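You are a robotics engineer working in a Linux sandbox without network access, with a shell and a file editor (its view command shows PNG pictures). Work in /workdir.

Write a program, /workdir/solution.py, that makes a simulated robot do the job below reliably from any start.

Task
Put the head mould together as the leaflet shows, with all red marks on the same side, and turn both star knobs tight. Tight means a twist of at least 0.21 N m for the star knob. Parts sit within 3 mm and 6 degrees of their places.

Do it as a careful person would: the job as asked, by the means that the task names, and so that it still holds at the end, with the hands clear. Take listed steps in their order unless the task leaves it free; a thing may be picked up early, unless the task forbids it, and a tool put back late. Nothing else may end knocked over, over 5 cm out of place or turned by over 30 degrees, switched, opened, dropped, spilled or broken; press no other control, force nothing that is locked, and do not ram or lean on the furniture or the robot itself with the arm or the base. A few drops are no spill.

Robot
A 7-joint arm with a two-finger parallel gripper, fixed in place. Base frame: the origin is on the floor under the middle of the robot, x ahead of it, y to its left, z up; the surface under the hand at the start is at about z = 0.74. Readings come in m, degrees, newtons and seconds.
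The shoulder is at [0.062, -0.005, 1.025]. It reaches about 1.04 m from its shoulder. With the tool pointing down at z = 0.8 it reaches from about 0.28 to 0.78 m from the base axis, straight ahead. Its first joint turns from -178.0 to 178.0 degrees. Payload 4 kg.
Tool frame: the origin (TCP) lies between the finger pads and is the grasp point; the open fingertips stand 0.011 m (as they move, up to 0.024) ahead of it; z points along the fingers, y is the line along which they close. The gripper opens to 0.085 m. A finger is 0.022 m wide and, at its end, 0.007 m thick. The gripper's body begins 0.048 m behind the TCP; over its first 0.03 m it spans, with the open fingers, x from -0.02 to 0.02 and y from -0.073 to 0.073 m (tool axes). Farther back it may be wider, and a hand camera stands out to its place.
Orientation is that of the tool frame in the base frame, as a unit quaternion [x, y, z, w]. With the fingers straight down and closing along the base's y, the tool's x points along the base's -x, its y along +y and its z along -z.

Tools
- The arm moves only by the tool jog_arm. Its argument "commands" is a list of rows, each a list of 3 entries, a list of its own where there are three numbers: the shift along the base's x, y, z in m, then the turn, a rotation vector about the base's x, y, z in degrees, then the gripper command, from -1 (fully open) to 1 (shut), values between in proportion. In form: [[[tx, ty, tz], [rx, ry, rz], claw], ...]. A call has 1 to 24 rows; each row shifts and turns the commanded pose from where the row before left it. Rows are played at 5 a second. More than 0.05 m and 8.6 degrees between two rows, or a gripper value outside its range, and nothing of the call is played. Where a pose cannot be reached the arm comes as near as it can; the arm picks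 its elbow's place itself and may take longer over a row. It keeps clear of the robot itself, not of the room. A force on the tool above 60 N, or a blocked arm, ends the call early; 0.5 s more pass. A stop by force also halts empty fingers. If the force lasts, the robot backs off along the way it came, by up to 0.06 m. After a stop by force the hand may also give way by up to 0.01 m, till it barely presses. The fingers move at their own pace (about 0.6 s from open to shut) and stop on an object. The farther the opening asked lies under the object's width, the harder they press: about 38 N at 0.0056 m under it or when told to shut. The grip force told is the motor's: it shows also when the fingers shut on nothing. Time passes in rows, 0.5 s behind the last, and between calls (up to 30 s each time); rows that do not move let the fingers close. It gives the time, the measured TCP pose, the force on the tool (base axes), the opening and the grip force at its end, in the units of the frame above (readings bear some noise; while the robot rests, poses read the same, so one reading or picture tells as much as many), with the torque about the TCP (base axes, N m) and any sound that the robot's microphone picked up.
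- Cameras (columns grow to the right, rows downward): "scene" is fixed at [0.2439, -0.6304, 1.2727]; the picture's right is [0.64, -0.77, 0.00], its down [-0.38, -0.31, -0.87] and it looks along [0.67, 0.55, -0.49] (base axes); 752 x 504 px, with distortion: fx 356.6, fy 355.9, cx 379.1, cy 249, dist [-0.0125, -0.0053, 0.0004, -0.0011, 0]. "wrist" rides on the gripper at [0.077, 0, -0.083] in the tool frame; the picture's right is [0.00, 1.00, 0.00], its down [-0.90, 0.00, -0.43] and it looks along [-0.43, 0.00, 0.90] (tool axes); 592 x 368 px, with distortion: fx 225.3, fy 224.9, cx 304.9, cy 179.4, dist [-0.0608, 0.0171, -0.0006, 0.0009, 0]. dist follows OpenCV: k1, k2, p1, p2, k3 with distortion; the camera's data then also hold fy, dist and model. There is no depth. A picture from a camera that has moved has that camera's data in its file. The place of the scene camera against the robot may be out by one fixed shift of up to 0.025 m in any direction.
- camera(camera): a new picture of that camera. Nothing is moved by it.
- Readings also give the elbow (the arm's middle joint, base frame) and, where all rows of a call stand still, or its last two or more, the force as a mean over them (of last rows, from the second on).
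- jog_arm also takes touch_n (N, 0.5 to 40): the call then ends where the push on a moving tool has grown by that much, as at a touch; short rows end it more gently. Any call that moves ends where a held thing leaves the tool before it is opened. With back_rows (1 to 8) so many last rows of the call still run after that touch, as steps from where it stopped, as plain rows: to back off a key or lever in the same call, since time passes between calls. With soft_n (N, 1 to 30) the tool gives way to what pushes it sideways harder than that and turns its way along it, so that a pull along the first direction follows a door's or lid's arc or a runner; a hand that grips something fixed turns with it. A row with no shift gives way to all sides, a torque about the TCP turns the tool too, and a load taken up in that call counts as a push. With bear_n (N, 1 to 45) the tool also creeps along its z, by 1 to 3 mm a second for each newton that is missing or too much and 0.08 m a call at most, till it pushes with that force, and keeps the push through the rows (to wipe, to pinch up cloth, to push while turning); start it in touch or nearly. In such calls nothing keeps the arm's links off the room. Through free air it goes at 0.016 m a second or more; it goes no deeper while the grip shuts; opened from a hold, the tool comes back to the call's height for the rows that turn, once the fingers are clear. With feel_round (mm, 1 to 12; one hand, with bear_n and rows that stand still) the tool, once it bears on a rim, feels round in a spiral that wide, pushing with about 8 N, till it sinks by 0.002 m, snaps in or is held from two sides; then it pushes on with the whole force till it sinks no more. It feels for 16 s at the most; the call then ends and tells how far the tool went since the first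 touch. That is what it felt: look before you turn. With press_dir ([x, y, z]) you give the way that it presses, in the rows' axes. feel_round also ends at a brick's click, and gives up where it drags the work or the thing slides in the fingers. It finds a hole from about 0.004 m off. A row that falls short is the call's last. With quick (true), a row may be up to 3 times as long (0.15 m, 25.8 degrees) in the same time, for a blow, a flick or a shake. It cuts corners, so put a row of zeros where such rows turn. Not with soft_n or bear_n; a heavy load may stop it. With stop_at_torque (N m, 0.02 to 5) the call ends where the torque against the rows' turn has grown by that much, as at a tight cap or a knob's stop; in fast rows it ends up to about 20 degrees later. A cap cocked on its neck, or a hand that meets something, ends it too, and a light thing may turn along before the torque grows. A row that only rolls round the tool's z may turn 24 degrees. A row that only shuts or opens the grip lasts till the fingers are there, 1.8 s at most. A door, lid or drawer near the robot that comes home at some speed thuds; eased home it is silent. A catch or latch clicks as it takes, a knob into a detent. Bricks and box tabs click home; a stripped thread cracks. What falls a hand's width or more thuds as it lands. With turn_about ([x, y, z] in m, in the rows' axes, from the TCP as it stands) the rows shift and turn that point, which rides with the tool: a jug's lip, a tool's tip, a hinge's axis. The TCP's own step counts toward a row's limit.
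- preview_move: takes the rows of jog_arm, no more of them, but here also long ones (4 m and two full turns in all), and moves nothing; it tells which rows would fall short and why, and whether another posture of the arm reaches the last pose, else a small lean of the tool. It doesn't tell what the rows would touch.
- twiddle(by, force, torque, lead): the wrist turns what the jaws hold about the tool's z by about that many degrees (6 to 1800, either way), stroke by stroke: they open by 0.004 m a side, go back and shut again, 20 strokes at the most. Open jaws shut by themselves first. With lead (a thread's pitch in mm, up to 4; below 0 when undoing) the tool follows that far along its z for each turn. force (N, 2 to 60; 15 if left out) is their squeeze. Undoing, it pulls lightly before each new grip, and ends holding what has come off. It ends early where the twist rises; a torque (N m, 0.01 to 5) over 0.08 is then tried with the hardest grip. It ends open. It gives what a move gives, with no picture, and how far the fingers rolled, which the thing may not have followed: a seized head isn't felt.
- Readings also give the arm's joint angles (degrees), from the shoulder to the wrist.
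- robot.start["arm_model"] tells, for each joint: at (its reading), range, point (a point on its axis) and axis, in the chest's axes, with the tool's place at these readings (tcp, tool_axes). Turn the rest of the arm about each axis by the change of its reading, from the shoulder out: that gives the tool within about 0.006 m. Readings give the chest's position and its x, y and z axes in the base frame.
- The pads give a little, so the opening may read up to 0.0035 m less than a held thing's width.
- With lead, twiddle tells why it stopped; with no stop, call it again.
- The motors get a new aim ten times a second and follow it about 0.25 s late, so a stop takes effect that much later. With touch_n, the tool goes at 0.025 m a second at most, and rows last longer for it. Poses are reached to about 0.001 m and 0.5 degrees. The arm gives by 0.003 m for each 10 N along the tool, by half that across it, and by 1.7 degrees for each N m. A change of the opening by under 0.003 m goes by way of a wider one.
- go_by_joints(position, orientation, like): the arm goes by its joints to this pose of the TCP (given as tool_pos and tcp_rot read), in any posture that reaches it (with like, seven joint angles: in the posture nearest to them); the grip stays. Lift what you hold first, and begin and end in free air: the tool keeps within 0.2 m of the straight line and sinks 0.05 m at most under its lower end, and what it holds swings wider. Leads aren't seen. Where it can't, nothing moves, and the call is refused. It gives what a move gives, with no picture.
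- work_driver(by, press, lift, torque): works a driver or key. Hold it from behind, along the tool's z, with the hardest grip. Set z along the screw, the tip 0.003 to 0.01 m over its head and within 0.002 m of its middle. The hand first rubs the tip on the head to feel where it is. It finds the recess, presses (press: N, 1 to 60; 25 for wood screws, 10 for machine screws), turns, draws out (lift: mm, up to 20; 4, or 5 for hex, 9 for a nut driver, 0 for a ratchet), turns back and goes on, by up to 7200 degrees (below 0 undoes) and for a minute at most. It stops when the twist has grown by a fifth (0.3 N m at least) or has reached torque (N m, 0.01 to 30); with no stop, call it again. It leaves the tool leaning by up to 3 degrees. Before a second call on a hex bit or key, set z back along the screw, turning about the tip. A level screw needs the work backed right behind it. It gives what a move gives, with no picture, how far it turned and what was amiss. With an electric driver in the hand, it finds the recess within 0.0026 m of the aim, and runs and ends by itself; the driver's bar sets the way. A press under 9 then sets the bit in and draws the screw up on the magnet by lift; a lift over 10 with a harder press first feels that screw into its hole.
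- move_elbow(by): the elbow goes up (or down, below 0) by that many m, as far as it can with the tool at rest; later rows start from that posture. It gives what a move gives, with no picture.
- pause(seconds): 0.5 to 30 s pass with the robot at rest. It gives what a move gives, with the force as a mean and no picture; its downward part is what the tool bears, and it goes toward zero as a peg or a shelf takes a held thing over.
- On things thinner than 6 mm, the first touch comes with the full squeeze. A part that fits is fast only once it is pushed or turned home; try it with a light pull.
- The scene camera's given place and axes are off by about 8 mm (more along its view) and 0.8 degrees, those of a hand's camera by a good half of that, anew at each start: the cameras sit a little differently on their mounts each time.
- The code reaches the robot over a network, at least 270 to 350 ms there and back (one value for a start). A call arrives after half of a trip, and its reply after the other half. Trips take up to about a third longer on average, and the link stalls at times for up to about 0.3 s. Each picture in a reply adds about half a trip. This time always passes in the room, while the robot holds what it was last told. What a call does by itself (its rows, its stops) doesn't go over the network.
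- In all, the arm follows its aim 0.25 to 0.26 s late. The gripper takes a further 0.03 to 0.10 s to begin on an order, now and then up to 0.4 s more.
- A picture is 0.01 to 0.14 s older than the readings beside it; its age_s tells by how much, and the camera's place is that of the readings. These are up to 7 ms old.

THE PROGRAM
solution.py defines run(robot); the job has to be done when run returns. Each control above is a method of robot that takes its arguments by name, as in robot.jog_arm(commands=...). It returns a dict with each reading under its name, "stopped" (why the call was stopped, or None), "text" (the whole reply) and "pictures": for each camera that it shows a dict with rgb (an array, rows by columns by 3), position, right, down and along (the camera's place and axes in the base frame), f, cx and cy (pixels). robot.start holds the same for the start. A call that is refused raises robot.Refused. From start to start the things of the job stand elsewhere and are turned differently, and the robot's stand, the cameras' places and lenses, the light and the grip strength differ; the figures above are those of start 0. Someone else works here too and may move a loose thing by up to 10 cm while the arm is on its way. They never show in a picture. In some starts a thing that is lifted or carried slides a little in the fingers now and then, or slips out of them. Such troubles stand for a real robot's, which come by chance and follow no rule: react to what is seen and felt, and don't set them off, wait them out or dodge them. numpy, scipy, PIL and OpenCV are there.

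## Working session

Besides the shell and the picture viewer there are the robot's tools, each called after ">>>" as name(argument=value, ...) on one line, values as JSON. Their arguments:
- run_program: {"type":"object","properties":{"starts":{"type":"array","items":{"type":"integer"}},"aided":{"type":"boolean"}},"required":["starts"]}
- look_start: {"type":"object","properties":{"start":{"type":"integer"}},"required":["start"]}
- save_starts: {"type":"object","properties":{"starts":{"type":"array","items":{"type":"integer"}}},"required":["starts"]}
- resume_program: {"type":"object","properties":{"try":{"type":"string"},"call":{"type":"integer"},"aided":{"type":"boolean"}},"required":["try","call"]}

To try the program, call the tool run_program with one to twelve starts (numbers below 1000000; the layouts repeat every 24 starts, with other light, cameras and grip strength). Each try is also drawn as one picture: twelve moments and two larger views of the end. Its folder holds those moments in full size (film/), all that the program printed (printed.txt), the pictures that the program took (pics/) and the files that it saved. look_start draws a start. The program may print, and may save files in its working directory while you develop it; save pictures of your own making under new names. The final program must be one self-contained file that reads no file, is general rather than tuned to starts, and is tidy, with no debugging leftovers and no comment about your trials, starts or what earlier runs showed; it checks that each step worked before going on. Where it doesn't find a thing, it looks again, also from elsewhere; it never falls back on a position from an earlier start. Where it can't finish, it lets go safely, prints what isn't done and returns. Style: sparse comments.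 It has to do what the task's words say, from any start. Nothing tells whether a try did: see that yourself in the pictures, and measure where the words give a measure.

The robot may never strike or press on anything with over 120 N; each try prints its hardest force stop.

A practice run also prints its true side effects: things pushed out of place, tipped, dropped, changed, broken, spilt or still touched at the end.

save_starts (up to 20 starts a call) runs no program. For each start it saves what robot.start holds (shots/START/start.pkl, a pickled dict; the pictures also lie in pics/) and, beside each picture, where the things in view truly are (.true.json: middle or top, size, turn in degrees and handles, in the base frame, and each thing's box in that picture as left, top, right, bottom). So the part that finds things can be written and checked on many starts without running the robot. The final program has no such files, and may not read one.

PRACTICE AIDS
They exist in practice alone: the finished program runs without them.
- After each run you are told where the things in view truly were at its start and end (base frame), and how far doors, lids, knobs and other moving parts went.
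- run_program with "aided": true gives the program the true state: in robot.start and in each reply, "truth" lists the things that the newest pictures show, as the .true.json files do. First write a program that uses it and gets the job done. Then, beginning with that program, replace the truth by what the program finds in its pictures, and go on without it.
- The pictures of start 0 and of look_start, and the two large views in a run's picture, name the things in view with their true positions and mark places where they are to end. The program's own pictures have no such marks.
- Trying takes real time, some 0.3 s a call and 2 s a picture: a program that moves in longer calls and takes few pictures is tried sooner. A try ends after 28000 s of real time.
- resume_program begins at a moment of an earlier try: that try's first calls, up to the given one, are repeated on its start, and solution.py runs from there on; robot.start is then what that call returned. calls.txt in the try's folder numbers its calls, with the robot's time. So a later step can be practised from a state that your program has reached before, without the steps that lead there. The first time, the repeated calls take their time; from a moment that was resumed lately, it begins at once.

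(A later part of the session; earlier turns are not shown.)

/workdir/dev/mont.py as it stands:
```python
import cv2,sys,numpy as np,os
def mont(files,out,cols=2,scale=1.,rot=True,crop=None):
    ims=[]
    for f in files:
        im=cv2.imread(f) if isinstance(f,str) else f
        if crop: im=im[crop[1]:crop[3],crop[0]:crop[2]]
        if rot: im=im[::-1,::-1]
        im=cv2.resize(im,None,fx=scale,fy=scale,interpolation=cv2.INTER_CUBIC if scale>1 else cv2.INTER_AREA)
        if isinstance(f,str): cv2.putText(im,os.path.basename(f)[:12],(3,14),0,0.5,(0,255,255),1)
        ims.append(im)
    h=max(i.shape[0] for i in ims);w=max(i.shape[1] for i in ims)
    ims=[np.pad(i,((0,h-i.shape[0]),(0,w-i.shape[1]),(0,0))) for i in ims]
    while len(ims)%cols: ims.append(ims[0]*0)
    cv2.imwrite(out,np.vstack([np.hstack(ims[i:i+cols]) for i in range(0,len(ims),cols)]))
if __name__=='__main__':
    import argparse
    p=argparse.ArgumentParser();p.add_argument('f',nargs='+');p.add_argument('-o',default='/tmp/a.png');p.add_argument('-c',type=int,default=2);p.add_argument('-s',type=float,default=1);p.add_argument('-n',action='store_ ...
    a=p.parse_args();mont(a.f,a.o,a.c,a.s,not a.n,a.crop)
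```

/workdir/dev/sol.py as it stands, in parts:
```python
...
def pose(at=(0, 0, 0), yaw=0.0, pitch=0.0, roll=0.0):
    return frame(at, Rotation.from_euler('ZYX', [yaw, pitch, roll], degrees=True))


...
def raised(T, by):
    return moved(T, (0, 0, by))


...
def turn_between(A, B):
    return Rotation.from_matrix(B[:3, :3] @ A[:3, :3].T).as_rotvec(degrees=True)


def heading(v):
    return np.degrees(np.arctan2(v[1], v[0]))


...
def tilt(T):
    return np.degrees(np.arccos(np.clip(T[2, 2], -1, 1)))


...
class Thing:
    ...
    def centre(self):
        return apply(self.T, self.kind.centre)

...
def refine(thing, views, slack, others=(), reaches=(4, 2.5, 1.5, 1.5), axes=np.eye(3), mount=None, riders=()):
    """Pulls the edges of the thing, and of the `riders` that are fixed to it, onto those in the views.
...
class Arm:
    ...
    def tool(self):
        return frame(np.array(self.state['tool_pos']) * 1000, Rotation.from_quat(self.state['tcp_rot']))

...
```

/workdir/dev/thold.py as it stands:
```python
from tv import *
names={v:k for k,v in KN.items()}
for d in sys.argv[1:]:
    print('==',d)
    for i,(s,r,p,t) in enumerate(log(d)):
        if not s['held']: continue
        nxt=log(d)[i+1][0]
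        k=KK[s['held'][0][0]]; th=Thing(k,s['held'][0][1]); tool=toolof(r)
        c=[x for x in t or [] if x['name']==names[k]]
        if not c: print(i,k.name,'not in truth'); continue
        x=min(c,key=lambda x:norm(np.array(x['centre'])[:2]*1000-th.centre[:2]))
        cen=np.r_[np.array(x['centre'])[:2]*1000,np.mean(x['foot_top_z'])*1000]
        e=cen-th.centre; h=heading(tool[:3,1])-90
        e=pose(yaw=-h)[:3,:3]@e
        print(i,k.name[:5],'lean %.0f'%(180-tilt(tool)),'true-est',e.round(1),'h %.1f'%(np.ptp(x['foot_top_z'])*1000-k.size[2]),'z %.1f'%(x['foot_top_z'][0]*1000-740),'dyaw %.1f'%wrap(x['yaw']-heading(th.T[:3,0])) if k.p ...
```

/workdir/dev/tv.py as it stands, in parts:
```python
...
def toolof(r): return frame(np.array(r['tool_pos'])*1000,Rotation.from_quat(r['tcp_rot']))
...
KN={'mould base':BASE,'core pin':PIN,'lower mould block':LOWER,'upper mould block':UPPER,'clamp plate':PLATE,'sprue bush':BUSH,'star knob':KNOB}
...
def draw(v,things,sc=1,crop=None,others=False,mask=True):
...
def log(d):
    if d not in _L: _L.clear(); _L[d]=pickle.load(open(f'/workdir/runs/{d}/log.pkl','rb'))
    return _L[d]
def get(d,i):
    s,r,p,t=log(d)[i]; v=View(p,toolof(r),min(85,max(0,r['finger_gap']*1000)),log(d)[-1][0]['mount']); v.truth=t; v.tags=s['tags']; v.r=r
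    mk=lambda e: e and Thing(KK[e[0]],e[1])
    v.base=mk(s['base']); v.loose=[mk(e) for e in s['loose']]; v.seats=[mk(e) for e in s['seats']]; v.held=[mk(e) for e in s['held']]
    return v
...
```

>>> run_program(starts=[240,241,243,245,248,260], aided=true)

```text
start 240: the program ran to its end; ended at 1083 s after 638 calls; force stops 0; side effects: none; picture: runs/025_start240/film.png
truly, at the start (base frame, m): mould base middle [0.621, 0.038, 0.785], turned 84.0 degrees; core pin middle [0.669, -0.268, 0.76], turned -140.0 degrees; lower mould block middle [0.578, 0.321, 0.76], turned -95.0 degrees; upper mould block middle [0.674, 0.237, 0.756], turned 151.0 degrees; core pin middle [0.673, -0.203, 0.76], turned 71.0 degrees; lower mould block middle [0.582, 0.237, 0.76], turned -79.0 degrees; upper mould block middle [0.805, 0.195, 0.752], turned 19.0 degrees; clamp plate middle [0.78, 0.029, 0.745], turned -90.0 degrees; sprue bush middle [0.531, -0.115, 0.763], turned -88.0 degrees; star knob middle [0.528, 0.119, 0.75], turned 128.0 degrees; star knob middle [0.497, 0.033, 0.75], turned -21.0 degrees; pin tray middle [0.655, -0.197, 0.748], turned -94.0 degrees
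truly, at the end (base frame, m): mould base middle [0.621, 0.038, 0.785], turned 84.0 degrees; lower mould block middle [0.624, 0.071, 0.774], turned 85.0 degrees; upper mould block middle [0.618, 0.005, 0.796], turned 85.0 degrees; lower mould block middle [0.618, 0.005, 0.774], turned 84.0 degrees; upper mould block middle [0.624, 0.071, 0.796], turned 84.0 degrees; clamp plate middle [0.621, 0.038, 0.813], turned -96.0 degrees; sprue bush middle [0.622, 0.038, 0.805], turned -73.0 degrees; star knob middle [0.628, 0.111, 0.835], turned 130.0 degrees; star knob middle [0.614, -0.035, 0.835], turned 10.0 degrees; block tray middle [0.62, 0.281, 0.748], turned -87.0 degrees; leaflet middle [0.957, 0.087, 0.873], turned -89.0 degrees; pin tray middle [0.655, -0.197, 0.748], turned -94.0 degrees
Setback: the upper block would not go in.
Setback: the clamp plate is not where it was.
The mould is together and tight.

start 241: the program ran to its end; ended at 708 s after 400 calls; force stops 0; side effects: none; picture: runs/025_start241/film.png
truly, at the start (base frame, m): mould base middle [0.461, 0.088, 0.785], turned -96.0 degrees; core pin middle [0.749, -0.047, 0.756], turned -74.0 degrees; lower mould block middle [0.58, 0.347, 0.76], turned -98.0 degrees; upper mould block middle [0.764, 0.201, 0.752], turned -21.0 degrees; core pin middle [0.447, -0.347, 0.756], turned -131.0 degrees; lower mould block middle [0.58, 0.263, 0.76], turned -82.0 degrees; upper mould block middle [0.442, 0.232, 0.752], turned 48.0 degrees; clamp plate middle [0.685, 0.05, 0.745], turned -93.0 degrees; sprue bush middle [0.793, -0.071, 0.763], turned -179.0 degrees; star knob middle [0.568, 0.006, 0.75], turned -11.0 degrees; star knob middle [0.745, -0.215, 0.75], turned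 132.0 degrees; pin tray middle [0.61, -0.2, 0.748], turned -90.0 degrees; drilled block middle [0.75, -0.11, 0.75], turned -90.0 degrees
truly, at the end (base frame, m): mould base middle [0.461, 0.087, 0.785], turned -96.0 degrees; lower mould block middle [0.457, 0.054, 0.774], turned -96.0 degrees; upper mould block middle [0.456, 0.054, 0.796], turned -96.0 degrees; lower mould block middle [0.464, 0.12, 0.774], turned -96.0 degrees; upper mould block middle [0.463, 0.12, 0.796], turned -96.0 degrees; clamp plate middle [0.46, 0.087, 0.813], turned 84.0 degrees; sprue bush middle [0.46, 0.087, 0.805], turned -108.0 degrees; star knob middle [0.468, 0.16, 0.835], turned 23.0 degrees; star knob middle [0.453, 0.015, 0.835], turned 114.0 degrees; pin tray middle [0.61, -0.2, 0.748], turned -90.0 degrees; drilled block middle [0.75, -0.11, 0.75], turned -90.0 degrees; block tray middle [0.62, 0.305, 0.748], turned -90.0 degrees
The mould is together and tight.

start 243: the program ran to its end; ended at 896 s after 477 calls; force stops 0; side effects: none; picture: runs/025_start243/film.png
truly, at the start (base frame, m): mould base middle [0.523, -0.066, 0.785], turned 100.0 degrees; core pin middle [0.619, -0.021, 0.756], turned 14.0 degrees; lower mould block middle [0.58, 0.299, 0.76], turned -108.0 degrees; upper mould block middle [0.565, 0.4, 0.752], turned 20.0 degrees; core pin middle [0.665, -0.403, 0.756], turned 100.0 degrees; lower mould block middle [0.566, 0.216, 0.76], turned -92.0 degrees; upper mould block middle [0.505, 0.082, 0.752], turned -155.0 degrees; clamp plate middle [0.69, -0.068, 0.745], turned -102.0 degrees; sprue bush middle [0.756, -0.376, 0.763], turned -105.0 degrees; star knob middle [0.557, -0.309, 0.754], turned -54.0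 degrees; star knob middle [0.354, -0.174, 0.75], turned -77.0 degrees; pin tray middle [0.612, -0.298, 0.748], turned -90.0 degrees; drilled block middle [0.75, -0.21, 0.75], turned -90.0 degrees
truly, at the end (base frame, m): mould base middle [0.523, -0.066, 0.785], turned 100.0 degrees; lower mould block middle [0.528, -0.098, 0.774], turned 100.0 degrees; lower mould block middle [0.517, -0.033, 0.774], turned 99.0 degrees; clamp plate middle [0.523, -0.066, 0.813], turned -80.0 degrees; sprue bush middle [0.523, -0.066, 0.805], turned -174.0 degrees; star knob middle [0.536, -0.138, 0.835], turned 25.0 degrees; star knob middle [0.511, 0.006, 0.835], turned 129.0 degrees; block tray middle [0.612, 0.253, 0.748], turned -99.0 degrees; pin tray middle [0.612, -0.297, 0.748], turned -89.0 degrees; drilled block middle [0.75, -0.21, 0.75], turned -90.0 degrees; leaflet middle [0.899, -0.044, 0.873], turned -95.0 degrees
Setback: the upper block is not where it was.
Setback: the upper block slipped out of the fingers.
The mould is together and tight.

start 245: the program ran to its end; ended at 860 s after 468 calls; force stops 0; side effects: none; picture: runs/025_start245/film.png
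truly, at the start (base frame, m): mould base middle [0.513, 0.01, 0.785], turned -103.0 degrees; core pin middle [0.814, -0.27, 0.756], turned 50.0 degrees; lower mould block middle [0.451, 0.292, 0.76], turned -98.0 degrees; upper mould block middle [0.537, 0.235, 0.756], turned -29.0 degrees; core pin middle [0.691, -0.335, 0.76], turned 149.0 degrees; lower mould block middle [0.451, 0.208, 0.76], turned -82.0 degrees; upper mould block middle [0.702, 0.202, 0.752], turned 108.0 degrees; clamp plate middle [0.699, 0.025, 0.745], turned -110.0 degrees; sprue bush middle [0.626, -0.129, 0.763], turned 69.0 degrees; star knob middle [0.759, -0.107, 0.75], turned 1.0 degrees; star knob middle [0.466, -0.146, 0.75], turned 42.0 degrees; pin tray middle [0.622, -0.277, 0.748], turned -90.0 degrees; drilled block middle [0.75, -0.16, 0.75], turned -90.0 degrees
truly, at the end (base frame, m): mould base middle [0.512, 0.01, 0.785], turned -103.0 degrees; lower mould block middle [0.52, 0.042, 0.774], turned -103.0 degrees; upper mould block middle [0.519, 0.042, 0.796], turned -103.0 degrees; lower mould block middle [0.505, -0.022, 0.774], turned -103.0 degrees; upper mould block middle [0.505, -0.022, 0.796], turned -103.0 degrees; clamp plate middle [0.512, 0.01, 0.813], turned 77.0 degrees; sprue bush middle [0.512, 0.01, 0.805], turned 91.0 degrees; star knob middle [0.496, -0.061, 0.835], turned 78.0 degrees; star knob middle [0.528, 0.081, 0.835], turned 77.0 degrees; pin tray middle [0.622, -0.277, 0.748], turned -90.0 degrees; drilled block middle [0.75, -0.16, 0.75], turned -90.0 degrees; block tray middle [0.491, 0.25, 0.748], turned -90.0 degrees; leaflet middle [0.919, 0.0, 0.873], turned -90.0 degrees
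Setback: the lower block slipped out of the fingers.
Setback: the upper block is not where it was.
The mould is together and tight.

start 248: the program ran to its end; ended at 732 s after 429 calls; force stops 0; side effects: none; picture: runs/025_start248/film.png
truly, at the start (base frame, m): mould base middle [0.491, 0.048, 0.785], turned -159.0 degrees; core pin middle [0.631, 0.154, 0.756], turned 85.0 degrees; lower mould block middle [0.58, 0.347, 0.76], turned -98.0 degrees; upper mould block middle [0.354, 0.256, 0.752], turned 155.0 degrees; core pin middle [0.575, -0.07, 0.756], turned -75.0 degrees; lower mould block middle [0.399, 0.164, 0.756], turned -1.0 degrees; upper mould block middle [0.766, 0.254, 0.752], turned 56.0 degrees; clamp plate middle [0.665, 0.038, 0.745], turned -85.0 degrees; sprue bush middle [0.779, 0.043, 0.763], turned 180.0 degrees; star knob middle [0.797, -0.226, 0.75], turned -164.0 degrees; star knob middle [0.636, -0.342, 0.75], turned 94.0 degrees; pin tray middle [0.61, -0.2, 0.748], turned -90.0 degrees
truly, at the end (base frame, m): mould base middle [0.491, 0.048, 0.785], turned -159.0 degrees; lower mould block middle [0.522, 0.06, 0.774], turned -159.0 degrees; upper mould block middle [0.522, 0.06, 0.796], turned -159.0 degrees; lower mould block middle [0.459, 0.037, 0.774], turned -159.0 degrees; upper mould block middle [0.459, 0.037, 0.796], turned -159.0 degrees; clamp plate middle [0.49, 0.048, 0.813], turned 21.0 degrees; sprue bush middle [0.49, 0.049, 0.805], turned -81.0 degrees; star knob middle [0.422, 0.022, 0.835], turned 156.0 degrees; star knob middle [0.559, 0.074, 0.835], turned -160.0 degrees; pin tray middle [0.61, -0.2, 0.748], turned -90.0 degrees; block tray middle [0.62, 0.305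, 0.748], turned -90.0 degrees; drilled block middle [0.75, -0.11, 0.75], turned -90.0 degrees
Setback: something on the bench has moved.
The mould is together and tight.

start 260: the program ran to its end; ended at 1051 s after 526 calls; force stops 0; side effects: none; picture: runs/025_start260/film.png
truly, at the start (base frame, m): mould base middle [0.587, -0.034, 0.785], turned -5.0 degrees; core pin middle [0.611, -0.284, 0.76], turned 141.0 degrees; lower mould block middle [0.671, 0.297, 0.76], turned -90.0 degrees; upper mould block middle [0.453, 0.081, 0.752], turned 119.0 degrees; core pin middle [0.48, -0.22, 0.756], turned -56.0 degrees; lower mould block middle [0.682, 0.214, 0.76], turned -74.0 degrees; upper mould block middle [0.807, 0.023, 0.752], turned 176.0 degrees; clamp plate middle [0.735, 0.0, 0.745], turned -93.0 degrees; sprue bush middle [0.651, -0.122, 0.763], turned -162.0 degrees; star knob middle [0.423, -0.255, 0.75], turned 141.0 degrees; star knob middle [0.596, -0.434, 0.75], turned 70.0 degrees; pin tray middle [0.66, -0.25, 0.748], turned -90.0 degrees; drilled block middle [0.8, -0.16, 0.75], turned -90.0 degrees
truly, at the end (base frame, m): mould base middle [0.587, -0.034, 0.785], turned -5.0 degrees; lower mould block middle [0.62, -0.037, 0.774], turned -6.0 degrees; upper mould block middle [0.555, -0.031, 0.796], turned -5.0 degrees; lower mould block middle [0.555, -0.031, 0.774], turned -5.0 degrees; upper mould block middle [0.62, -0.037, 0.796], turned -6.0 degrees; clamp plate middle [0.587, -0.034, 0.813], turned -5.0 degrees; sprue bush middle [0.587, -0.033, 0.805], turned 2.0 degrees; star knob middle [0.515, -0.027, 0.835], turned -170.0 degrees; star knob middle [0.66, -0.041, 0.835], turned -140.0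 degrees; drilled block middle [0.8, -0.16, 0.75], turned -90.0 degrees; pin tray middle [0.66, -0.25, 0.748], turned -90.0 degrees; leaflet middle [0.959, 0.044, 0.873], turned -88.0 degrees; block tray middle [0.716, 0.261, 0.748], turned -82.0 degrees
Setback: the upper block is not where it was.
Setback: the upper block slipped out of the fingers.
Setback: the clamp plate slipped out of the fingers.
The mould is together and tight.
```

```bash
cd /workdir/dev; cat > catches.sh <<'E'
#!/bin/bash
# per insertion: number of touch stops
for d in /workdir/runs/$1*; do echo -n "$(basename $d): "; awk '/PICK/{if(k)printf "%s%s:%d ",k,l,n; k=substr($5,1,3); n=0; for(i=1;i<=NF;i++) if($i=="lean") l=$(i+1)} /changed by as much/{n++} /SETBACK/{printf "! "} END{printf "%s%s:%d\n",k,l,n}' $d/dbg.txt; done
E
chmod +x catches.sh; ./catches.sh 025; ./py thold.py 025_start240 | grep upper; grep -v "settle\|changed by" ../runs/025_start240/dbg.txt | awk '/PICK upper/{p=1} /would not/{exit} p' | cut -c1-130 | head -24
```

```text
025_start240: cor0:1 cor0:1 low0:1 low0:1 upp0:1 ! upp16:15 upp0:1 ! cla1:0 cla0:1 spr0:0 sta0:1 sta0:2
025_start241: cor0:1 cor8:1 low0:2 low0:1 upp0:1 upp16:1 cla0:1 spr16:0 sta0:1 sta8:1
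025_start243: cor0:1 cor8:0 low0:1 low0:1 ! upp8:0 ! upp0:0 upp0:1 upp0:0 cla0:1 spr16:0 sta0:1 sta0:1
025_start245: cor8:1 cor16:1 low0:1 ! low0:0 low0:1 upp0:1 ! upp0:0 upp0:1 cla0:1 spr0:0 sta0:1 sta0:1
025_start248: cor0:1 cor0:1 low0:1 low0:1 upp0:1 upp16:1 ! cla0:0 cla0:1 spr16:0 sta0:1 sta16:1
025_start260: cor0:1 cor0:1 low0:1 low8:1 ! upp0:0 ! upp0:0 upp0:1 upp16:1 ! cla0:0 cla0:1 spr0:0 sta0:1 sta8:1
36 upper lean 0 true-est [-0.7 -0.3  0. ] h 0.0 z 109.0 dyaw 0.1
37 upper lean 0 true-est [-1.1 -0.2 -0.2] h -0.0 z 56.0 dyaw 0.4
41 upper lean 16 true-est [ 0.1 -0.  -3.7] h 3.0 z 104.0 dyaw 0.2
42 upper lean 16 true-est [-0.6 -0.1 -0.9] h 4.0 z 52.0 dyaw -0.3
43 upper lean 16 true-est [-0.4 -0.6 -1. ] h 3.0 z 44.0 dyaw 0.2
44 upper lean 15 true-est [ 0.3 -0.3 -1.6] h 2.0 z 53.0 dyaw 0.2
45 upper lean 15 true-est [-0.2  0.3 -1.1] h 3.0 z 44.0 dyaw 0.3
46 upper lean 15 true-est [-0.3 -0.2 -1.2] h 2.0 z 44.0 dyaw 0.4
47 upper lean 15 true-est [-0.4 -0.3 -1.7] h 2.0 z 44.0 dyaw -0.4
48 upper lean 15 true-est [-0.9  0.3 -1.2] h 2.0 z 44.0 dyaw 0.1
49 upper lean 15 true-est [-1.   0.1 -0.9] h 2.0 z 44.0 dyaw 0.5
50 upper lean 15 true-est [-0.6 -0.2 -1.5] h 2.0 z 44.0 dyaw -0.5
51 upper lean 15 true-est [-1.3 -0.4 -0.9] h 2.0 z 44.0 dyaw -0.5
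52 upper lean 15 true-est [-1.  -0.2 -0.9] h 2.0 z 44.0 dyaw -0.5
53 upper lean 15 true-est [-1.2 -0.2 -0.5] h 2.0 z 44.0 dyaw -0.5
54 upper lean 15 true-est [-1.3 -0.4 -0.9] h 1.0 z 44.0 dyaw 0.4
55 upper lean 16 true-est [-1.4  0.2 -0.4] h 2.0 z 44.0 dyaw -0.5
56 upper lean 16 true-est [-1.6 -0.4 -0.5] h 2.0 z 44.0 dyaw 0.2
57 upper lean 16 true-est [-1.1 -0.3 -0.6] h 2.0 z 44.0 dyaw -0.4
58 upper lean 16 true-est [-0.9  0.3 -0.8] h 2.0 z 38.0 dyaw -0.0
73 upper lean 0 true-est [-1.  -0.6 -0. ] h 0.0 z 110.0 dyaw 0.4
74 upper lean 1 true-est [-1.5 -0.4 -0.1] h 1.0 z 55.0 dyaw 0.4
 341.1   414 #33 PICK upper [674.3 237.1 743.9] y151.0 t0.0 s0.64 e0.72 w46 lean 0 roll -50 open 18 cost 0.9
 362.9   429 #35   picked gap 45.8 hold [ 0.3 -0.  31. ] moved [-0.5  0.2 -0.1] [21.3, 62.7, 0.7, 52.4, -0.6, 65.0, -49.8]
 369.3   435 #36   hold [-0.2 -0.  -0.3] [ 0.  -0.1 -0. ] 0.68
 374.8   443 #37   hold [-0.  -0.   0.4] [-0.  -0.1 -0. ] 0.75
 387.6   459 #37   in [ 0.7  0.1 -0.3] [8.5, 47.1, 14.4, 80.4, -13.0, 54.2, -86.2]
 391.4   464 #38   SEATED upper [617.9   6.  783.8] y84.9 t0.0 s0.60 e0.66 [ 0.4 -0.1 -0. ]
 391.4   466 #38 PICK upper [805.1 195.4 739.9] y19.3 t0.0 s0.55 e0.63 w46 lean 16 roll -175 open 18 cost 4.3
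 420.4   505 #40   picked gap 46.0 hold [-2.7  0.1 26.7] moved [0.4 0.3 0.1] [28.9, 73.0, 49.0, 45.2, -54.9, 61.3, -154.2]
 426.4   520 #41   hold [0.9 0.  2.8] [ 0.  -0.2 -0. ] 0.49
 431.8   532 #42   hold [-0.  -0.  -0.1] [ 0.  -0.2  0. ] 0.44
 431.8   532 #42   base True [0.2 0.5] 0.03 0.78
 435.7   544 #43   hold [-0.1  0.  -0.2] [ 0.  -0.5  0. ] 0.73
 438.7   556 #44   hold [-0.  -0.   0.1] [-0.  -0.2  0. ] 0.61
 447.6   575 #45   hold [-0.1  0.  -0.4] [ 0.  -0.1  0. ] 0.63
 460.7   626 #46   hold [-0.1 -0.  -0. ] [0.  0.1 0. ] 0.66
 473.6   659 #47   hold [-0.  -0.   0.5] [0.  0.3 0. ] 0.77
 482.8   688 #48   hold [-0.   0.   0.1] [0. 0. 0.] 0.77
 493.2   720 #49   hold [-0.   0.  -0.2] [0. 0. 0.] 0.69
 498.9   738 #50   hold [-0.   0.   0.3] [0.  0.1 0. ] 0.79
 507.2   765 #51   hold [-0.1  0.  -0.1] [0.  0.1 0. ] 0.76
 520.2   808 #52   hold [-0.   0.   0.3] [0.  0.1 0. ] 0.66
 533.2   844 #53   hold [-0.   0.  -0.1] [ 0. -0.  0.] 0.7
 546.1   869 #54   hold [-0.1 -0.  -0.1] [-0.  0.  0.] 0.66
 559.2   892 #55   hold [-0.1  0.  -0.1] [0. 0. 0.] 0.7
```

```bash
cd /workdir/dev; cat > ttilt.py <<'E'
from tv import *
names={v:k for k,v in KN.items()}
res=collections.defaultdict(list)
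for d in sys.argv[1:]:
    for i,(s,r,p,t) in enumerate(log(d)):
        if not s['held'] or 'insert' not in s['tags']: continue
        if log(d)[i-3][0]['held']: continue
        v=get(d,i); held=v.held[0]; k=held.kind; tool=v.tool
        first=next(j for j in range(i,0,-1) if not log(d)[j-1][0]['held'])
        held=Thing(k,tool@inv(toolof(log(d)[first][1]))@log(d)[first][0]['held'][0][1])
        asm=[v.base]+[x for x in v.seats if x]
        c=[x for x in t or [] if x['name']==names[k]]
        if not c: continue
        x=min(c,key=lambda x:norm(np.array(x['centre'])[:2]*1000-held.centre[:2]))
        cen=np.r_[np.array(x['centre'])[:2]*1000,np.mean(x['foot_top_z'])*1000]; h=np.ptp(x['foot_top_z'])*1000-k.size[2]
        def best(slack,reaches):
            fits=[refine(Thing(k,raised(held.T,-sl)),[v],slack,asm,reaches,tool[:3,:3]) for sl in np.arange(0,11,1.5)]
            return max(fits,key=lambda f:f.edges+0.1*(f is fits[0]))
        a=best((0.25,0.1,0.7,0.05,0.4,0.1),(2.5,1.5)); b=best((0.6,0.1,1,0.05,2.5,0.1),(2.5,1.5,1.5))
        pit=lambda f: turn_between(held.T,f.T)@tool[:3,1]
        Q=pose(yaw=90-heading(tool[:3,1]))[:3,:3]
        row=np.r_[pit(a),pit(b),b.edges-a.edges,(Q@(cen-a.centre))[::2],(Q@(cen-b.centre))[::2]]
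        if h>1.6 or abs(pit(b))>2 or b.edges-a.edges>0.1 or norm(cen-held.centre)>2.5: print(d,i,k.name[:5],'lean %.0f h %.1f slid %.1f'%(180-tilt(tool),h,(cen-held.centre)[2]),'e %.2f'%a.edges,row)
        else: res[k.name].append(row)
for k,r in res.items(): print(k,len(r),np.mean(r,0),np.std(r,0))
E
./py ttilt.py $(cat /tmp/R) $(cd ../runs; ls -d 025*) | sed 's/  */ /g'
```

```text
013_start10 88 star lean 0 h 0.5 slid 0.2 e 0.54 [0.15 2.02 0.03 0.6 0.19 0.69 0.24]
013_start10 89 star lean 0 h 0.5 slid -0.0 e 0.52 [0.13 2.33 0.04 0.49 0.11 0.61 0.14]
013_start19 26 lower lean 0 h 1.0 slid -3.3 e 0.63 [-0.12 -0.37 -0.01 0.24 -0.5 -0.01 -0.28]
013_start19 27 lower lean 1 h -0.0 slid -3.2 e 0.66 [-0.08 -0.27 0. 0.02 -0.69 -0.17 -0.5 ]
013_start19 36 upper lean 0 h 0.0 slid -4.1 e 0.69 [-0.22 -0.44 0.01 -0.56 0.02 -0.74 0.19]
013_start19 37 upper lean 0 h 1.0 slid -3.5 e 0.73 [-0.26 -0.53 0.01 -0.43 0.11 -0.65 0.32]
013_start19 56 star lean 0 h 0.5 slid -0.5 e 0.51 [ 0.16 2.32 0.05 0.18 -0.86 0.15 -0.75]
013_start19 57 star lean 0 h 0.5 slid -0.6 e 0.52 [ 0.17 2.42 0.06 0.02 -0.97 -0. -0.88]
013_start19 69 star lean 0 h 0.5 slid -0.7 e 0.49 [ 0.14 2.08 0.05 0.74 -0.73 0.81 -0.68]
013_start3 56 star lean 0 h 0.5 slid 0.0 e 0.47 [ 0.11 2.46 0.06 0.31 -0.7 0.14 -0.43]
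013_start3 57 star lean 0 h 0.5 slid 0.6 e 0.49 [ 0.13 2.15 0.06 -0.05 -0.14 -0.2 0.14]
013_start3 65 star lean 0 h 0.5 slid -0.0 e 0.48 [ 0.09 2.6 0.05 -0.05 -0.4 -0.1 -0.3 ]
013_start3 66 star lean 0 h -0.5 slid 0.1 e 0.47 [ 0.11 2.73 0.05 -0.04 0.25 0.04 0.37]
013_start5 17 core lean 8 h 0.0 slid -0.2 e 0.22 [ 0.02 -0.27 0.11 -1.11 -0.57 -0.78 4.61]
013_start5 26 lower lean 0 h 0.0 slid -4.6 e 0.71 [-0.34 -0.7 0.01 0.17 -0.45 -0.03 -0.2 ]
013_start5 27 lower lean 1 h -0.0 slid -3.9 e 0.74 [-0.27 -0.71 0. -0.55 -0.36 -0.83 -0.04]
013_start5 56 star lean 0 h 0.5 slid -0.2 e 0.50 [ 0.15 3.01 0.1 0.26 -0.28 0.25 -0.08]
013_start5 57 star lean 0 h 0.5 slid 0.0 e 0.49 [ 0.15 2.78 0.08 -0.9 -0.04 -0.91 0.19]
013_start5 64 star lean 0 h 1.5 slid -0.2 e 0.41 [ 0.11 2.72 0.07 0.58 -0.32 0.41 0.05]
013_start5 65 star lean 1 h 0.5 slid -0.4 e 0.37 [ 0.11 2.55 0.06 0.59 -0.4 0.53 -0.07]
013_start5 66 star lean 0 h 0.5 slid -0.2 e 0.34 [ 0.09 3.04 0.06 0.48 -0.26 0.39 0.02]
013_start5 174 star lean 0 h 0.5 slid -0.2 e 0.52 [ 0.2 2.59 0.07 -0.14 -0.41 -0.08 -0.2 ]
013_start5 175 star lean 0 h 0.5 slid -0.6 e 0.47 [ 0.19 2.6 0.06 -0.25 -0.68 -0.15 -0.55]
013_start5 176 star lean 0 h 0.5 slid 0.3 e 0.44 [ 0.19 2.52 0.08 -0.04 0.26 0.04 0.43]
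014_start12 39 upper lean 0 h 0.0 slid -3.3 e 0.59 [-0.51 -1.41 0.03 -0.58 -0.26 -0.95 0.24]
014_start12 40 upper lean 1 h 1.0 slid -2.9 e 0.68 [-0.48 1.23 -0.07 -0.61 -0.18 -0.54 -0.9 ]
014_start12 73 star lean 0 h -0.5 slid 0.2 e 0.48 [ 0.13 2.83 0.07 -1.13 0.16 -1. 0.13]
014_start12 74 star lean 0 h -0.5 slid 0.4 e 0.47 [ 0.14 2.61 0.06 -0.62 0.27 -0.58 0.4 ]
014_start12 78 star lean 16 h 1.5 slid 0.8 e 0.24 [0.04 1.17 0.08 2.44 0.73 2.61 1.02]
014_start12 79 star lean 16 h 2.5 slid 1.2 e 0.20 [0.02 0.43 0.01 2.75 1.21 2.79 1.23]
014_start12 80 star lean 16 h 1.5 slid 1.0 e 0.19 [ 0.04 0.36 -0. 2.61 0.58 2.56 0.72]
014_start13 47 clamp lean 0 h 2.0 slid 0.4 e 0.79 [-0.06 -0.18 0.05 0.17 -0.16 0.28 -0.07]
014_start13 62 star lean 0 h 0.5 slid 0.4 e 0.54 [0.12 2.34 0.05 0.55 0.2 0.66 0.25]
014_start4 56 star lean 0 h -0.5 slid 0.9 e 0.47 [ 0.13 2.56 0.07 -0.68 0.81 -0.74 1.02]
014_start4 57 star lean 0 h 0.5 slid 1.5 e 0.49 [ 0.14 2.33 0.06 -1.14 1.15 -1.18 1.26]
014_start4 62 star lean 16 h 0.5 slid 0.9 e 0.58 [ 0.12 2.01 0.05 -1.03 1.19 -0.82 1.34]
014_start6 28 lower lean 0 h 0.0 slid -3.4 e 0.67 [-0.25 -0.37 -0. 0.15 -0.09 0.18 -0.18]
014_start6 29 lower lean 0 h -0.0 slid -3.5 e 0.45 [-0.11 0.08 0. 0.03 -0.55 0.37 -0.94]
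014_start6 30 lower lean 0 h 0.0 slid -3.7 e 0.54 [-0.08 0.06 -0. 0.74 -0.87 0.98 -1.15]
014_start6 49 upper lean 1 h 1.0 slid -5.5 e 0.39 [-0.49 0.9 0.05 -0.95 0.61 -2.12 4.31]
014_start6 50 upper lean 1 h 0.0 slid -5.0 e 0.53 [-0.51 -1.27 0.1 -0.96 1.39 -0.75 0.68]
014_start6 56 clamp lean 0 h 0.0 slid -3.0 e 0.58 [-0.03 1.65 0.02 0.11 -0.24 -0.31 -2.57]
014_start6 60 sprue lean 1 h 0.0 slid -5.4 e 0.48 [ 0.08 1.37 0. -0.37 0.44 -0.63 1.47]
014_start6 61 sprue lean 0 h 0.0 slid -5.2 e 0.57 [0.06 0.57 0. 0.05 0.69 0.04 0.88]
014_start6 65 star lean 0 h 0.5 slid 0.0 e 0.45 [0.1 2.82 0.07 0.22 0.32 0.35 0.45]
014_start6 66 star lean 0 h -0.5 slid 0.1 e 0.50 [ 0.12 2.54 0.07 -0.61 0.34 -0.42 0.37]
014_start6 70 star lean 0 h 0.5 slid 2.1 e 0.48 [0.11 2.26 0.04 0.13 1.14 0.06 1.24]
014_start6 71 star lean 0 h 0.5 slid 2.1 e 0.49 [ 0.12 2.61 0.07 -0.21 1.03 -0.34 1.15]
014_start8 26 lower lean 0 h 0.0 slid -3.5 e 0.36 [-0.23 -0.65 0. -1.09 0.64 -1.21 0.86]
014_start8 27 lower lean 0 h -0.0 slid -3.4 e 0.46 [-0.3 -0.61 -0. -0.27 0.31 -0.33 0.44]
014_start8 46 lower lean 0 h 1.0 slid -4.8 e 0.49 [-0.12 -0.4 -0. -0.06 0.1 -0.29 0.44]
014_start8 47 lower lean 0 h 1.0 slid -5.0 e 0.68 [-0.08 -0.18 0. -0.31 0.28 -0.32 0.35]
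014_start8 62 clamp lean 1 h 2.0 slid 0.8 e 0.72 [-0.5 -1.23 0.02 0.08 0.84 0.25 1.76]
014_start9 16 core lean 0 h 0.0 slid -3.9 e 0.58 [-0.09 -0.36 0.02 -0.52 0.23 -1.03 1.06]
014_start9 17 core lean 0 h 0.0 slid -4.2 e 0.39 [ 0.02 1.24 0.08 -1.06 1.8 -1.13 1.79]
014_start9 58 star lean 0 h 0.5 slid 0.3 e 0.39 [0.08 2.01 0.04 0.32 0.65 0.49 0.62]
014_start9 59 star lean 0 h 1.5 slid 0.0 e 0.50 [0.11 2.36 0.05 0.13 0.23 0.32 0.1 ]
014_start9 63 star lean 0 h 0.5 slid -0.5 e 0.46 [ 0.06 2.25 0.02 0.45 -0.22 0.59 -0.13]
014_start9 64 star lean 0 h 0.5 slid -0.6 e 0.54 [ 0.11 2.99 0.06 0.65 -0.59 0.74 -0.43]
016_start0 71 star lean 0 h -0.5 slid 0.1 e 0.50 [ 0.15 2.57 0.05 0.14 -0.22 0.12 0.01]
016_start0 78 star lean 0 h 0.5 slid -0.2 e 0.50 [ 0.11 2.54 0.06 -0.3 0.07 -0.13 0.11]
016_start0 79 star lean 1 h 0.5 slid -0.3 e 0.43 [ 0.1 2.41 0.07 -0.04 -0.02 0.05 0.15]
016_start11 99 star lean 0 h 0.5 slid 0.0 e 0.52 [ 0.19 2.07 0.06 -0.89 0.12 -0.78 0.14]
016_start11 100 star lean 0 h 0.5 slid -0.1 e 0.55 [ 0.19 2.09 0.06 -0.58 0.07 -0.38 0.02]
016_start11 107 star lean 0 h 0.5 slid 0.3 e 0.52 [ 0.19 2.36 0.07 -0.2 -0.02 -0.23 0.13]
016_start11 108 star lean 1 h 0.5 slid -0.2 e 0.49 [ 0.21 2.56 0.09 -0.09 -0.81 -0.21 -0.55]
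017_start15 24 core lean 16 h 0.0 slid -0.1 e 0.26 [-0.01 -2.68 0.13 -0.32 0.12 -0.92 -0.54]
017_start15 60 star lean 0 h 0.5 slid 0.2 e 0.50 [0.13 2.24 0.05 0.07 0.06 0.1 0.23]
017_start15 61 star lean 0 h -0.5 slid 0.2 e 0.53 [ 0.15 2.73 0.06 0. -0.17 0.03 0.03]
017_start17 56 star lean 0 h 0.5 slid -0.0 e 0.53 [ 0.11 2.55 0.05 -0.14 0.23 0.07 0.15]
017_start17 57 star lean 0 h 0.5 slid -0.0 e 0.53 [ 0.11 2.27 0.05 -0.5 0.18 -0.27 0.05]
023_start116 33 lower lean 8 h 1.0 slid -6.6 e 0.66 [-0.46 -1.19 0.04 0.01 -0.67 -0.64 -0.15]
023_start116 34 lower lean 8 h -0.0 slid -6.8 e 0.65 [-0.39 -1.14 0.02 -0.44 -0.91 -0.89 -0.54]
023_start116 38 upper lean 0 h 0.0 slid -3.2 e 0.41 [ 0.29 -0.11 0.32 -0.36 -1.01 -1.38 -0.09]
023_start116 39 upper lean 1 h 1.0 slid -2.7 e 0.35 [ 0.35 -0.16 0.44 0.53 -1.42 -0.71 -0.04]
023_start116 40 upper lean 0 h -0.0 slid -2.8 e 0.37 [ 0.36 0.13 0.38 -0.19 -0.54 -1.26 0.39]
023_start116 53 upper lean 16 h 0.0 slid 0.2 e 0.56 [ 0.29 0.26 0.17 0.05 -0.6 -0.79 -0.18]
023_start116 54 upper lean 16 h 1.0 slid 0.2 e 0.35 [ 0.28 0.44 0.2 -0.22 -0.53 -1.16 0.08]
023_start116 68 star lean 0 h -0.5 slid -0.1 e 0.51 [ 0.16 2.44 0.06 -0.68 -0.33 -0.66 -0.06]
023_start116 69 star lean 0 h -0.5 slid 0.4 e 0.50 [ 0.15 2.49 0.06 0.21 -0.09 0.15 0.13]
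023_start116 73 star lean 8 h 0.5 slid -0.3 e 0.53 [ 0.11 2.44 0.08 -1.1 0.27 -0.9 0.34]
023_start116 74 star lean 8 h 0.5 slid 0.2 e 0.53 [ 0.1 2.49 0.07 -0.65 0.82 -0.43 0.98]
023_start121 16 core lean 0 h -0.0 slid -0.1 e 0.27 [-0.04 -2. 0.07 -0.14 -0.26 -0.39 -0.57]
023_start121 37 upper lean 0 h -0.0 slid 0.2 e 0.57 [ 0.34 0.15 0.13 -0.67 -0.6 -1.21 -0.1 ]
023_start121 51 sprue lean 16 h 0.0 slid 0.7 e 0.57 [ 0.11 3.34 0.24 0.27 -0.27 -0.12 0.15]
023_start121 52 sprue lean 16 h 0.0 slid 0.0 e 0.50 [ 0.14 3.09 0.19 -0.08 -0.92 -0.15 -0.61]
023_start121 61 star lean 8 h 0.5 slid -0.3 e 0.56 [ 0.15 2.32 0.06 -1.22 -0.21 -1. -0.15]
023_start121 62 star lean 8 h 0.5 slid -0.2 e 0.52 [ 0.14 2.36 0.07 -1.71 -0.08 -1.42 -0.07]
023_start140 56 star lean 0 h 0.5 slid 0.4 e 0.58 [ 0.22 2.38 0.12 0.12 -0.27 -0.04 0.08]
023_start140 57 star lean 0 h 0.5 slid 0.5 e 0.54 [ 0.21 2.35 0.13 0.38 -0.4 0.21 -0.05]
023_start140 61 star lean 8 h -0.5 slid 0.0 e 0.40 [ 0.04 2.05 0.06 -0.69 0.52 -0.44 0.76]
023_start97 50 clamp lean 1 h -0.0 slid -4.9 e 0.62 [-0.48 -0.82 -0.03 -0.35 0.25 -0.21 0.49]
023_start97 54 sprue lean 16 h 0.0 slid 0.4 e 0.60 [ 0.09 2.28 0.08 -0.57 0.23 -0.74 0.93]
023_start97 59 star lean 0 h -0.5 slid 0.0 e 0.50 [ 0.17 2.64 0.09 -0.09 0.12 0.01 0.44]
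023_start97 60 star lean 1 h 0.5 slid 0.4 e 0.49 [ 0.16 2.45 0.06 -0.51 0.37 -0.55 0.59]
023_start97 88 star lean 0 h 0.5 slid 1.0 e 0.53 [ 0.14 2.52 0.07 -0.7 0.88 -0.63 0.88]
023_start97 89 star lean 0 h 0.5 slid 0.6 e 0.50 [ 0.18 2.35 0.06 -1.41 0.46 -1.39 0.65]
025_start240 32 lower lean 0 h 1.0 slid -2.6 e 0.70 [ 0.05 -0.1 0.02 -0.32 -0.9 -0.56 -0.58]
025_start240 41 upper lean 16 h 3.0 slid -3.7 e 0.49 [-0.25 -4.16 0.29 0.24 -0.8 -0.51 -0.29]
025_start240 42 upper lean 16 h 4.0 slid -3.8 e 0.56 [-0.22 -4.16 0.25 -0.81 -1.8 -1.35 -0.21]
025_start240 43 upper lean 16 h 3.0 slid -3.8 e 0.66 [-0.49 -1.49 0.09 -0.54 -1.34 -0.88 -1. ]
025_start240 103 star lean 1 h 0.5 slid 2.2 e 0.50 [ 0.11 1.84 0.07 -1.25 0.71 -1.42 0.82]
025_start240 104 star lean 1 h 0.5 slid 3.1 e 0.52 [ 0.12 1.52 0.02 -1.15 1.6 -1.25 1.67]
025_start240 108 star lean 0 h 0.5 slid 0.1 e 0.43 [ 0.12 2.33 0.04 -1.46 0.45 -1.22 0.36]
025_start240 109 star lean 0 h 0.5 slid 0.1 e 0.50 [ 0.12 2.1 0.04 -1.03 0.84 -0.73 0.78]
025_start240 110 star lean 0 h -0.5 slid 1.8 e 0.44 [ 0.15 1.94 0.01 -1.99 1.1 -1.94 1.12]
025_start241 53 sprue lean 16 h 0.0 slid 0.2 e 0.68 [ 0.22 2.7 0.11 -0.88 -0.18 -1.12 0.61]
025_start241 58 star lean 0 h 0.5 slid 0.3 e 0.47 [ 0.11 2.23 0.06 0.01 -0.59 -0.24 -0.29]
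025_start241 59 star lean 0 h 0.5 slid 0.2 e 0.42 [ 0.09 2.08 0.06 0.24 -0.72 -0.01 -0.45]
025_start241 60 star lean 0 h 0.5 slid 0.1 e 0.50 [ 0.13 2.62 0.04 0.45 -0.62 0.36 -0.44]
025_start241 65 star lean 8 h 0.5 slid 0.3 e 0.51 [ 0.09 2.2 0.06 -0.94 0.74 -0.76 0.81]
025_start241 66 star lean 8 h 0.5 slid 0.5 e 0.50 [ 0.09 2.11 0.07 -0.7 1.01 -0.4 0.97]
025_start243 16 core lean 0 h -0.0 slid -0.1 e 0.30 [-0.02 -2.01 0.15 -0.01 -0.82 -0.46 -0.91]
025_start243 31 lower lean 0 h 1.0 slid -6.1 e 0.67 [ 0.29 0.32 0.05 -0.38 -1.5 -0.88 -1.07]
025_start243 32 lower lean 1 h -0.0 slid -5.8 e 0.74 [ 0.31 0.35 0.02 -0.49 -1.05 -0.94 -0.64]
025_start243 66 upper lean 0 h 0.0 slid -2.8 e 0.79 [-0.12 -0.19 0. -1.4 -0.3 -1.44 -0.26]
025_start243 67 upper lean 0 h 1.0 slid -2.3 e 0.69 [-0.04 -0.07 0. -0.98 -0.02 -0.99 -0.02]
025_start243 91 star lean 0 h 0.5 slid 0.6 e 0.40 [0.09 2.4 0.03 0.01 0.62 0.13 0.57]
025_start243 92 star lean 0 h 0.5 slid 3.0 e 0.13 [-0.02 -2.07 0.13 -0.83 2.68 -0.33 11.22]
025_start245 22 core lean 16 h 0.0 slid -0.9 e 0.23 [-0.15 -2.5 0.11 -1.39 -0.22 -1.62 -0.69]
025_start245 27 lower lean 1 h -0.0 slid -7.2 e 0.70 [-0.25 -0.74 0.01 0.32 -0.69 0.07 -0.45]
025_start245 46 lower lean 0 h 1.0 slid -5.8 e 0.71 [-0.24 -0.6 0. -0.45 -0.15 -0.63 0.1 ]
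025_start245 47 lower lean 0 h -0.0 slid -5.5 e 0.75 [-0.24 -0.57 0. 0.01 -0.13 -0.11 -0.08]
025_start245 77 clamp lean 1 h 1.0 slid -0.6 e 0.36 [-0.14 -1.09 0.1 0.37 -0.63 0.03 -1.02]
025_start245 86 star lean 0 h 0.5 slid -0.1 e 0.43 [ 0.09 2.19 0.04 -0.66 -0.09 -0.61 -0.01]
025_start245 87 star lean 0 h 0.5 slid 0.3 e 0.44 [ 0.07 2.16 0.05 -1.65 0.38 -1.49 0.45]
025_start245 91 star lean 0 h 0.5 slid 0.6 e 0.48 [ 0.11 2.47 0.06 -0.16 0.02 -0.33 0.3 ]
025_start245 92 star lean 0 h 0.5 slid 0.6 e 0.37 [ 0.09 2.3 0.06 -0.78 -0.45 -1.1 -0.17]
025_start248 61 sprue lean 16 h 1.0 slid 0.2 e 0.48 [ 0.07 3.08 0.23 0.16 -0.03 -0.12 0.27]
025_start248 62 sprue lean 16 h 0.0 slid 0.8 e 0.35 [0.05 3.04 0.25 0.49 0.23 0.21 0.43]
025_start248 67 star lean 0 h 0.5 slid 0.6 e 0.51 [ 0.13 2.12 0.04 -0.48 0.77 -0.34 0.8 ]
025_start248 68 star lean 0 h 0.5 slid 0.4 e 0.50 [ 0.15 2.12 0.05 -0.57 0.62 -0.46 0.73]
025_start248 72 star lean 16 h 0.5 slid -0.1 e 0.51 [ 0.07 2.08 0.04 -0.99 0.46 -0.81 0.49]
025_start260 69 upper lean 0 h 0.0 slid -0.3 e 0.47 [-0.09 -0.54 0.17 0.19 -0.46 -0.43 0.1 ]
025_start260 104 star lean 0 h -0.5 slid 0.2 e 0.49 [ 0.15 2.49 0.03 -0.35 -0.06 -0.48 0.26]
025_start260 105 star lean 1 h 0.5 slid 0.3 e 0.52 [ 0.16 2.49 0.04 -0.35 -0.71 -0.59 -0.35]
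025_start260 109 star lean 8 h 0.5 slid 2.8 e 0.23 [ 0.02 2.07 0.03 0.05 11.66 -0.05 13.23]
025_start260 110 star lean 8 h 0.5 slid 3.0 e 0.20 [ 0.04 1.77 0.02 0.44 11.51 0.26 13.2 ]
core pin 88 [-0.01 -0.31 0.02 -0.49 0.24 -0.57 0.25] [0.05 0.8 0.02 0.53 0.99 0.53 1.06]
lower block 81 [-0.03 -0.12 0. -0.2 -0.36 -0.29 -0.28] [0.15 0.24 0.02 0.38 0.4 0.39 0.33]
upper block 85 [-0.05 -0.14 0.01 -0.49 0.07 -0.63 0.19] [0.19 0.4 0.02 0.46 0.44 0.45 0.4 ]
clamp plate 45 [-0.09 -0.13 -0. -0.25 -0.09 -0.23 -0.08] [0.13 0.22 0.02 0.44 0.32 0.47 0.34]
sprue bush 39 [ 0.02 0.14 0.01 -0.27 0.35 -0.39 0.49] [0.07 0.73 0.02 0.44 0.43 0.43 0.4 ]
star knob 17 [ 0.05 1.57 0.03 -0.64 0.59 -0.38 0.52] [0.04 0.41 0.03 0.56 0.58 0.48 0.54]
```

```bash
cd /workdir/dev; cat > t1.py <<'E'
from tv import *
ims=[]
for d,i in (('023_start121',51),('025_start248',62),('025_start240',41)):
    v=get(d,i); held=v.held[0]; asm=[v.base]+[s for s in v.seats if s]
    for sl in ((0.25,0.1,0.7,0.05,0.4,0.1),(0.6,0.1,1,0.05,2.5,0.1)):
        fits=[refine(Thing(held.kind,raised(held.T,-s)),[v],sl,asm,(2.5,1.5,1.5),v.tool[:3,:3]) for s in np.arange(0,11,1.5)]
        f=max(fits,key=lambda f:f.edges+0.1*(f is fits[0])); print(d,f.edges,turn_between(held.T,f.T)@v.tool[:3,1],tilt(held.T))
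        ims.append(draw(v,[f],3,crop=70,mask=False))
mont([ims[i] for i in (0,2,4,1,3,5)],'/tmp/a.png',3)
E
./py t1.py
```

```text
023_start121 0.5755414740777687 0.09254181313173561 0.28649444267835167
023_start121 0.808227562359008 3.339851348651886 0.28649444267835167
025_start248 0.4615431206325478 0.1927869741376867 0.3490732709434209
025_start248 0.6127052578132967 2.9064871509241197 0.3490732709434209
025_start240 0.47271033254508193 -0.06765407577391931 0.5542502877432453
025_start240 0.7821782330195775 -4.156517316846331 0.5542502877432453
```

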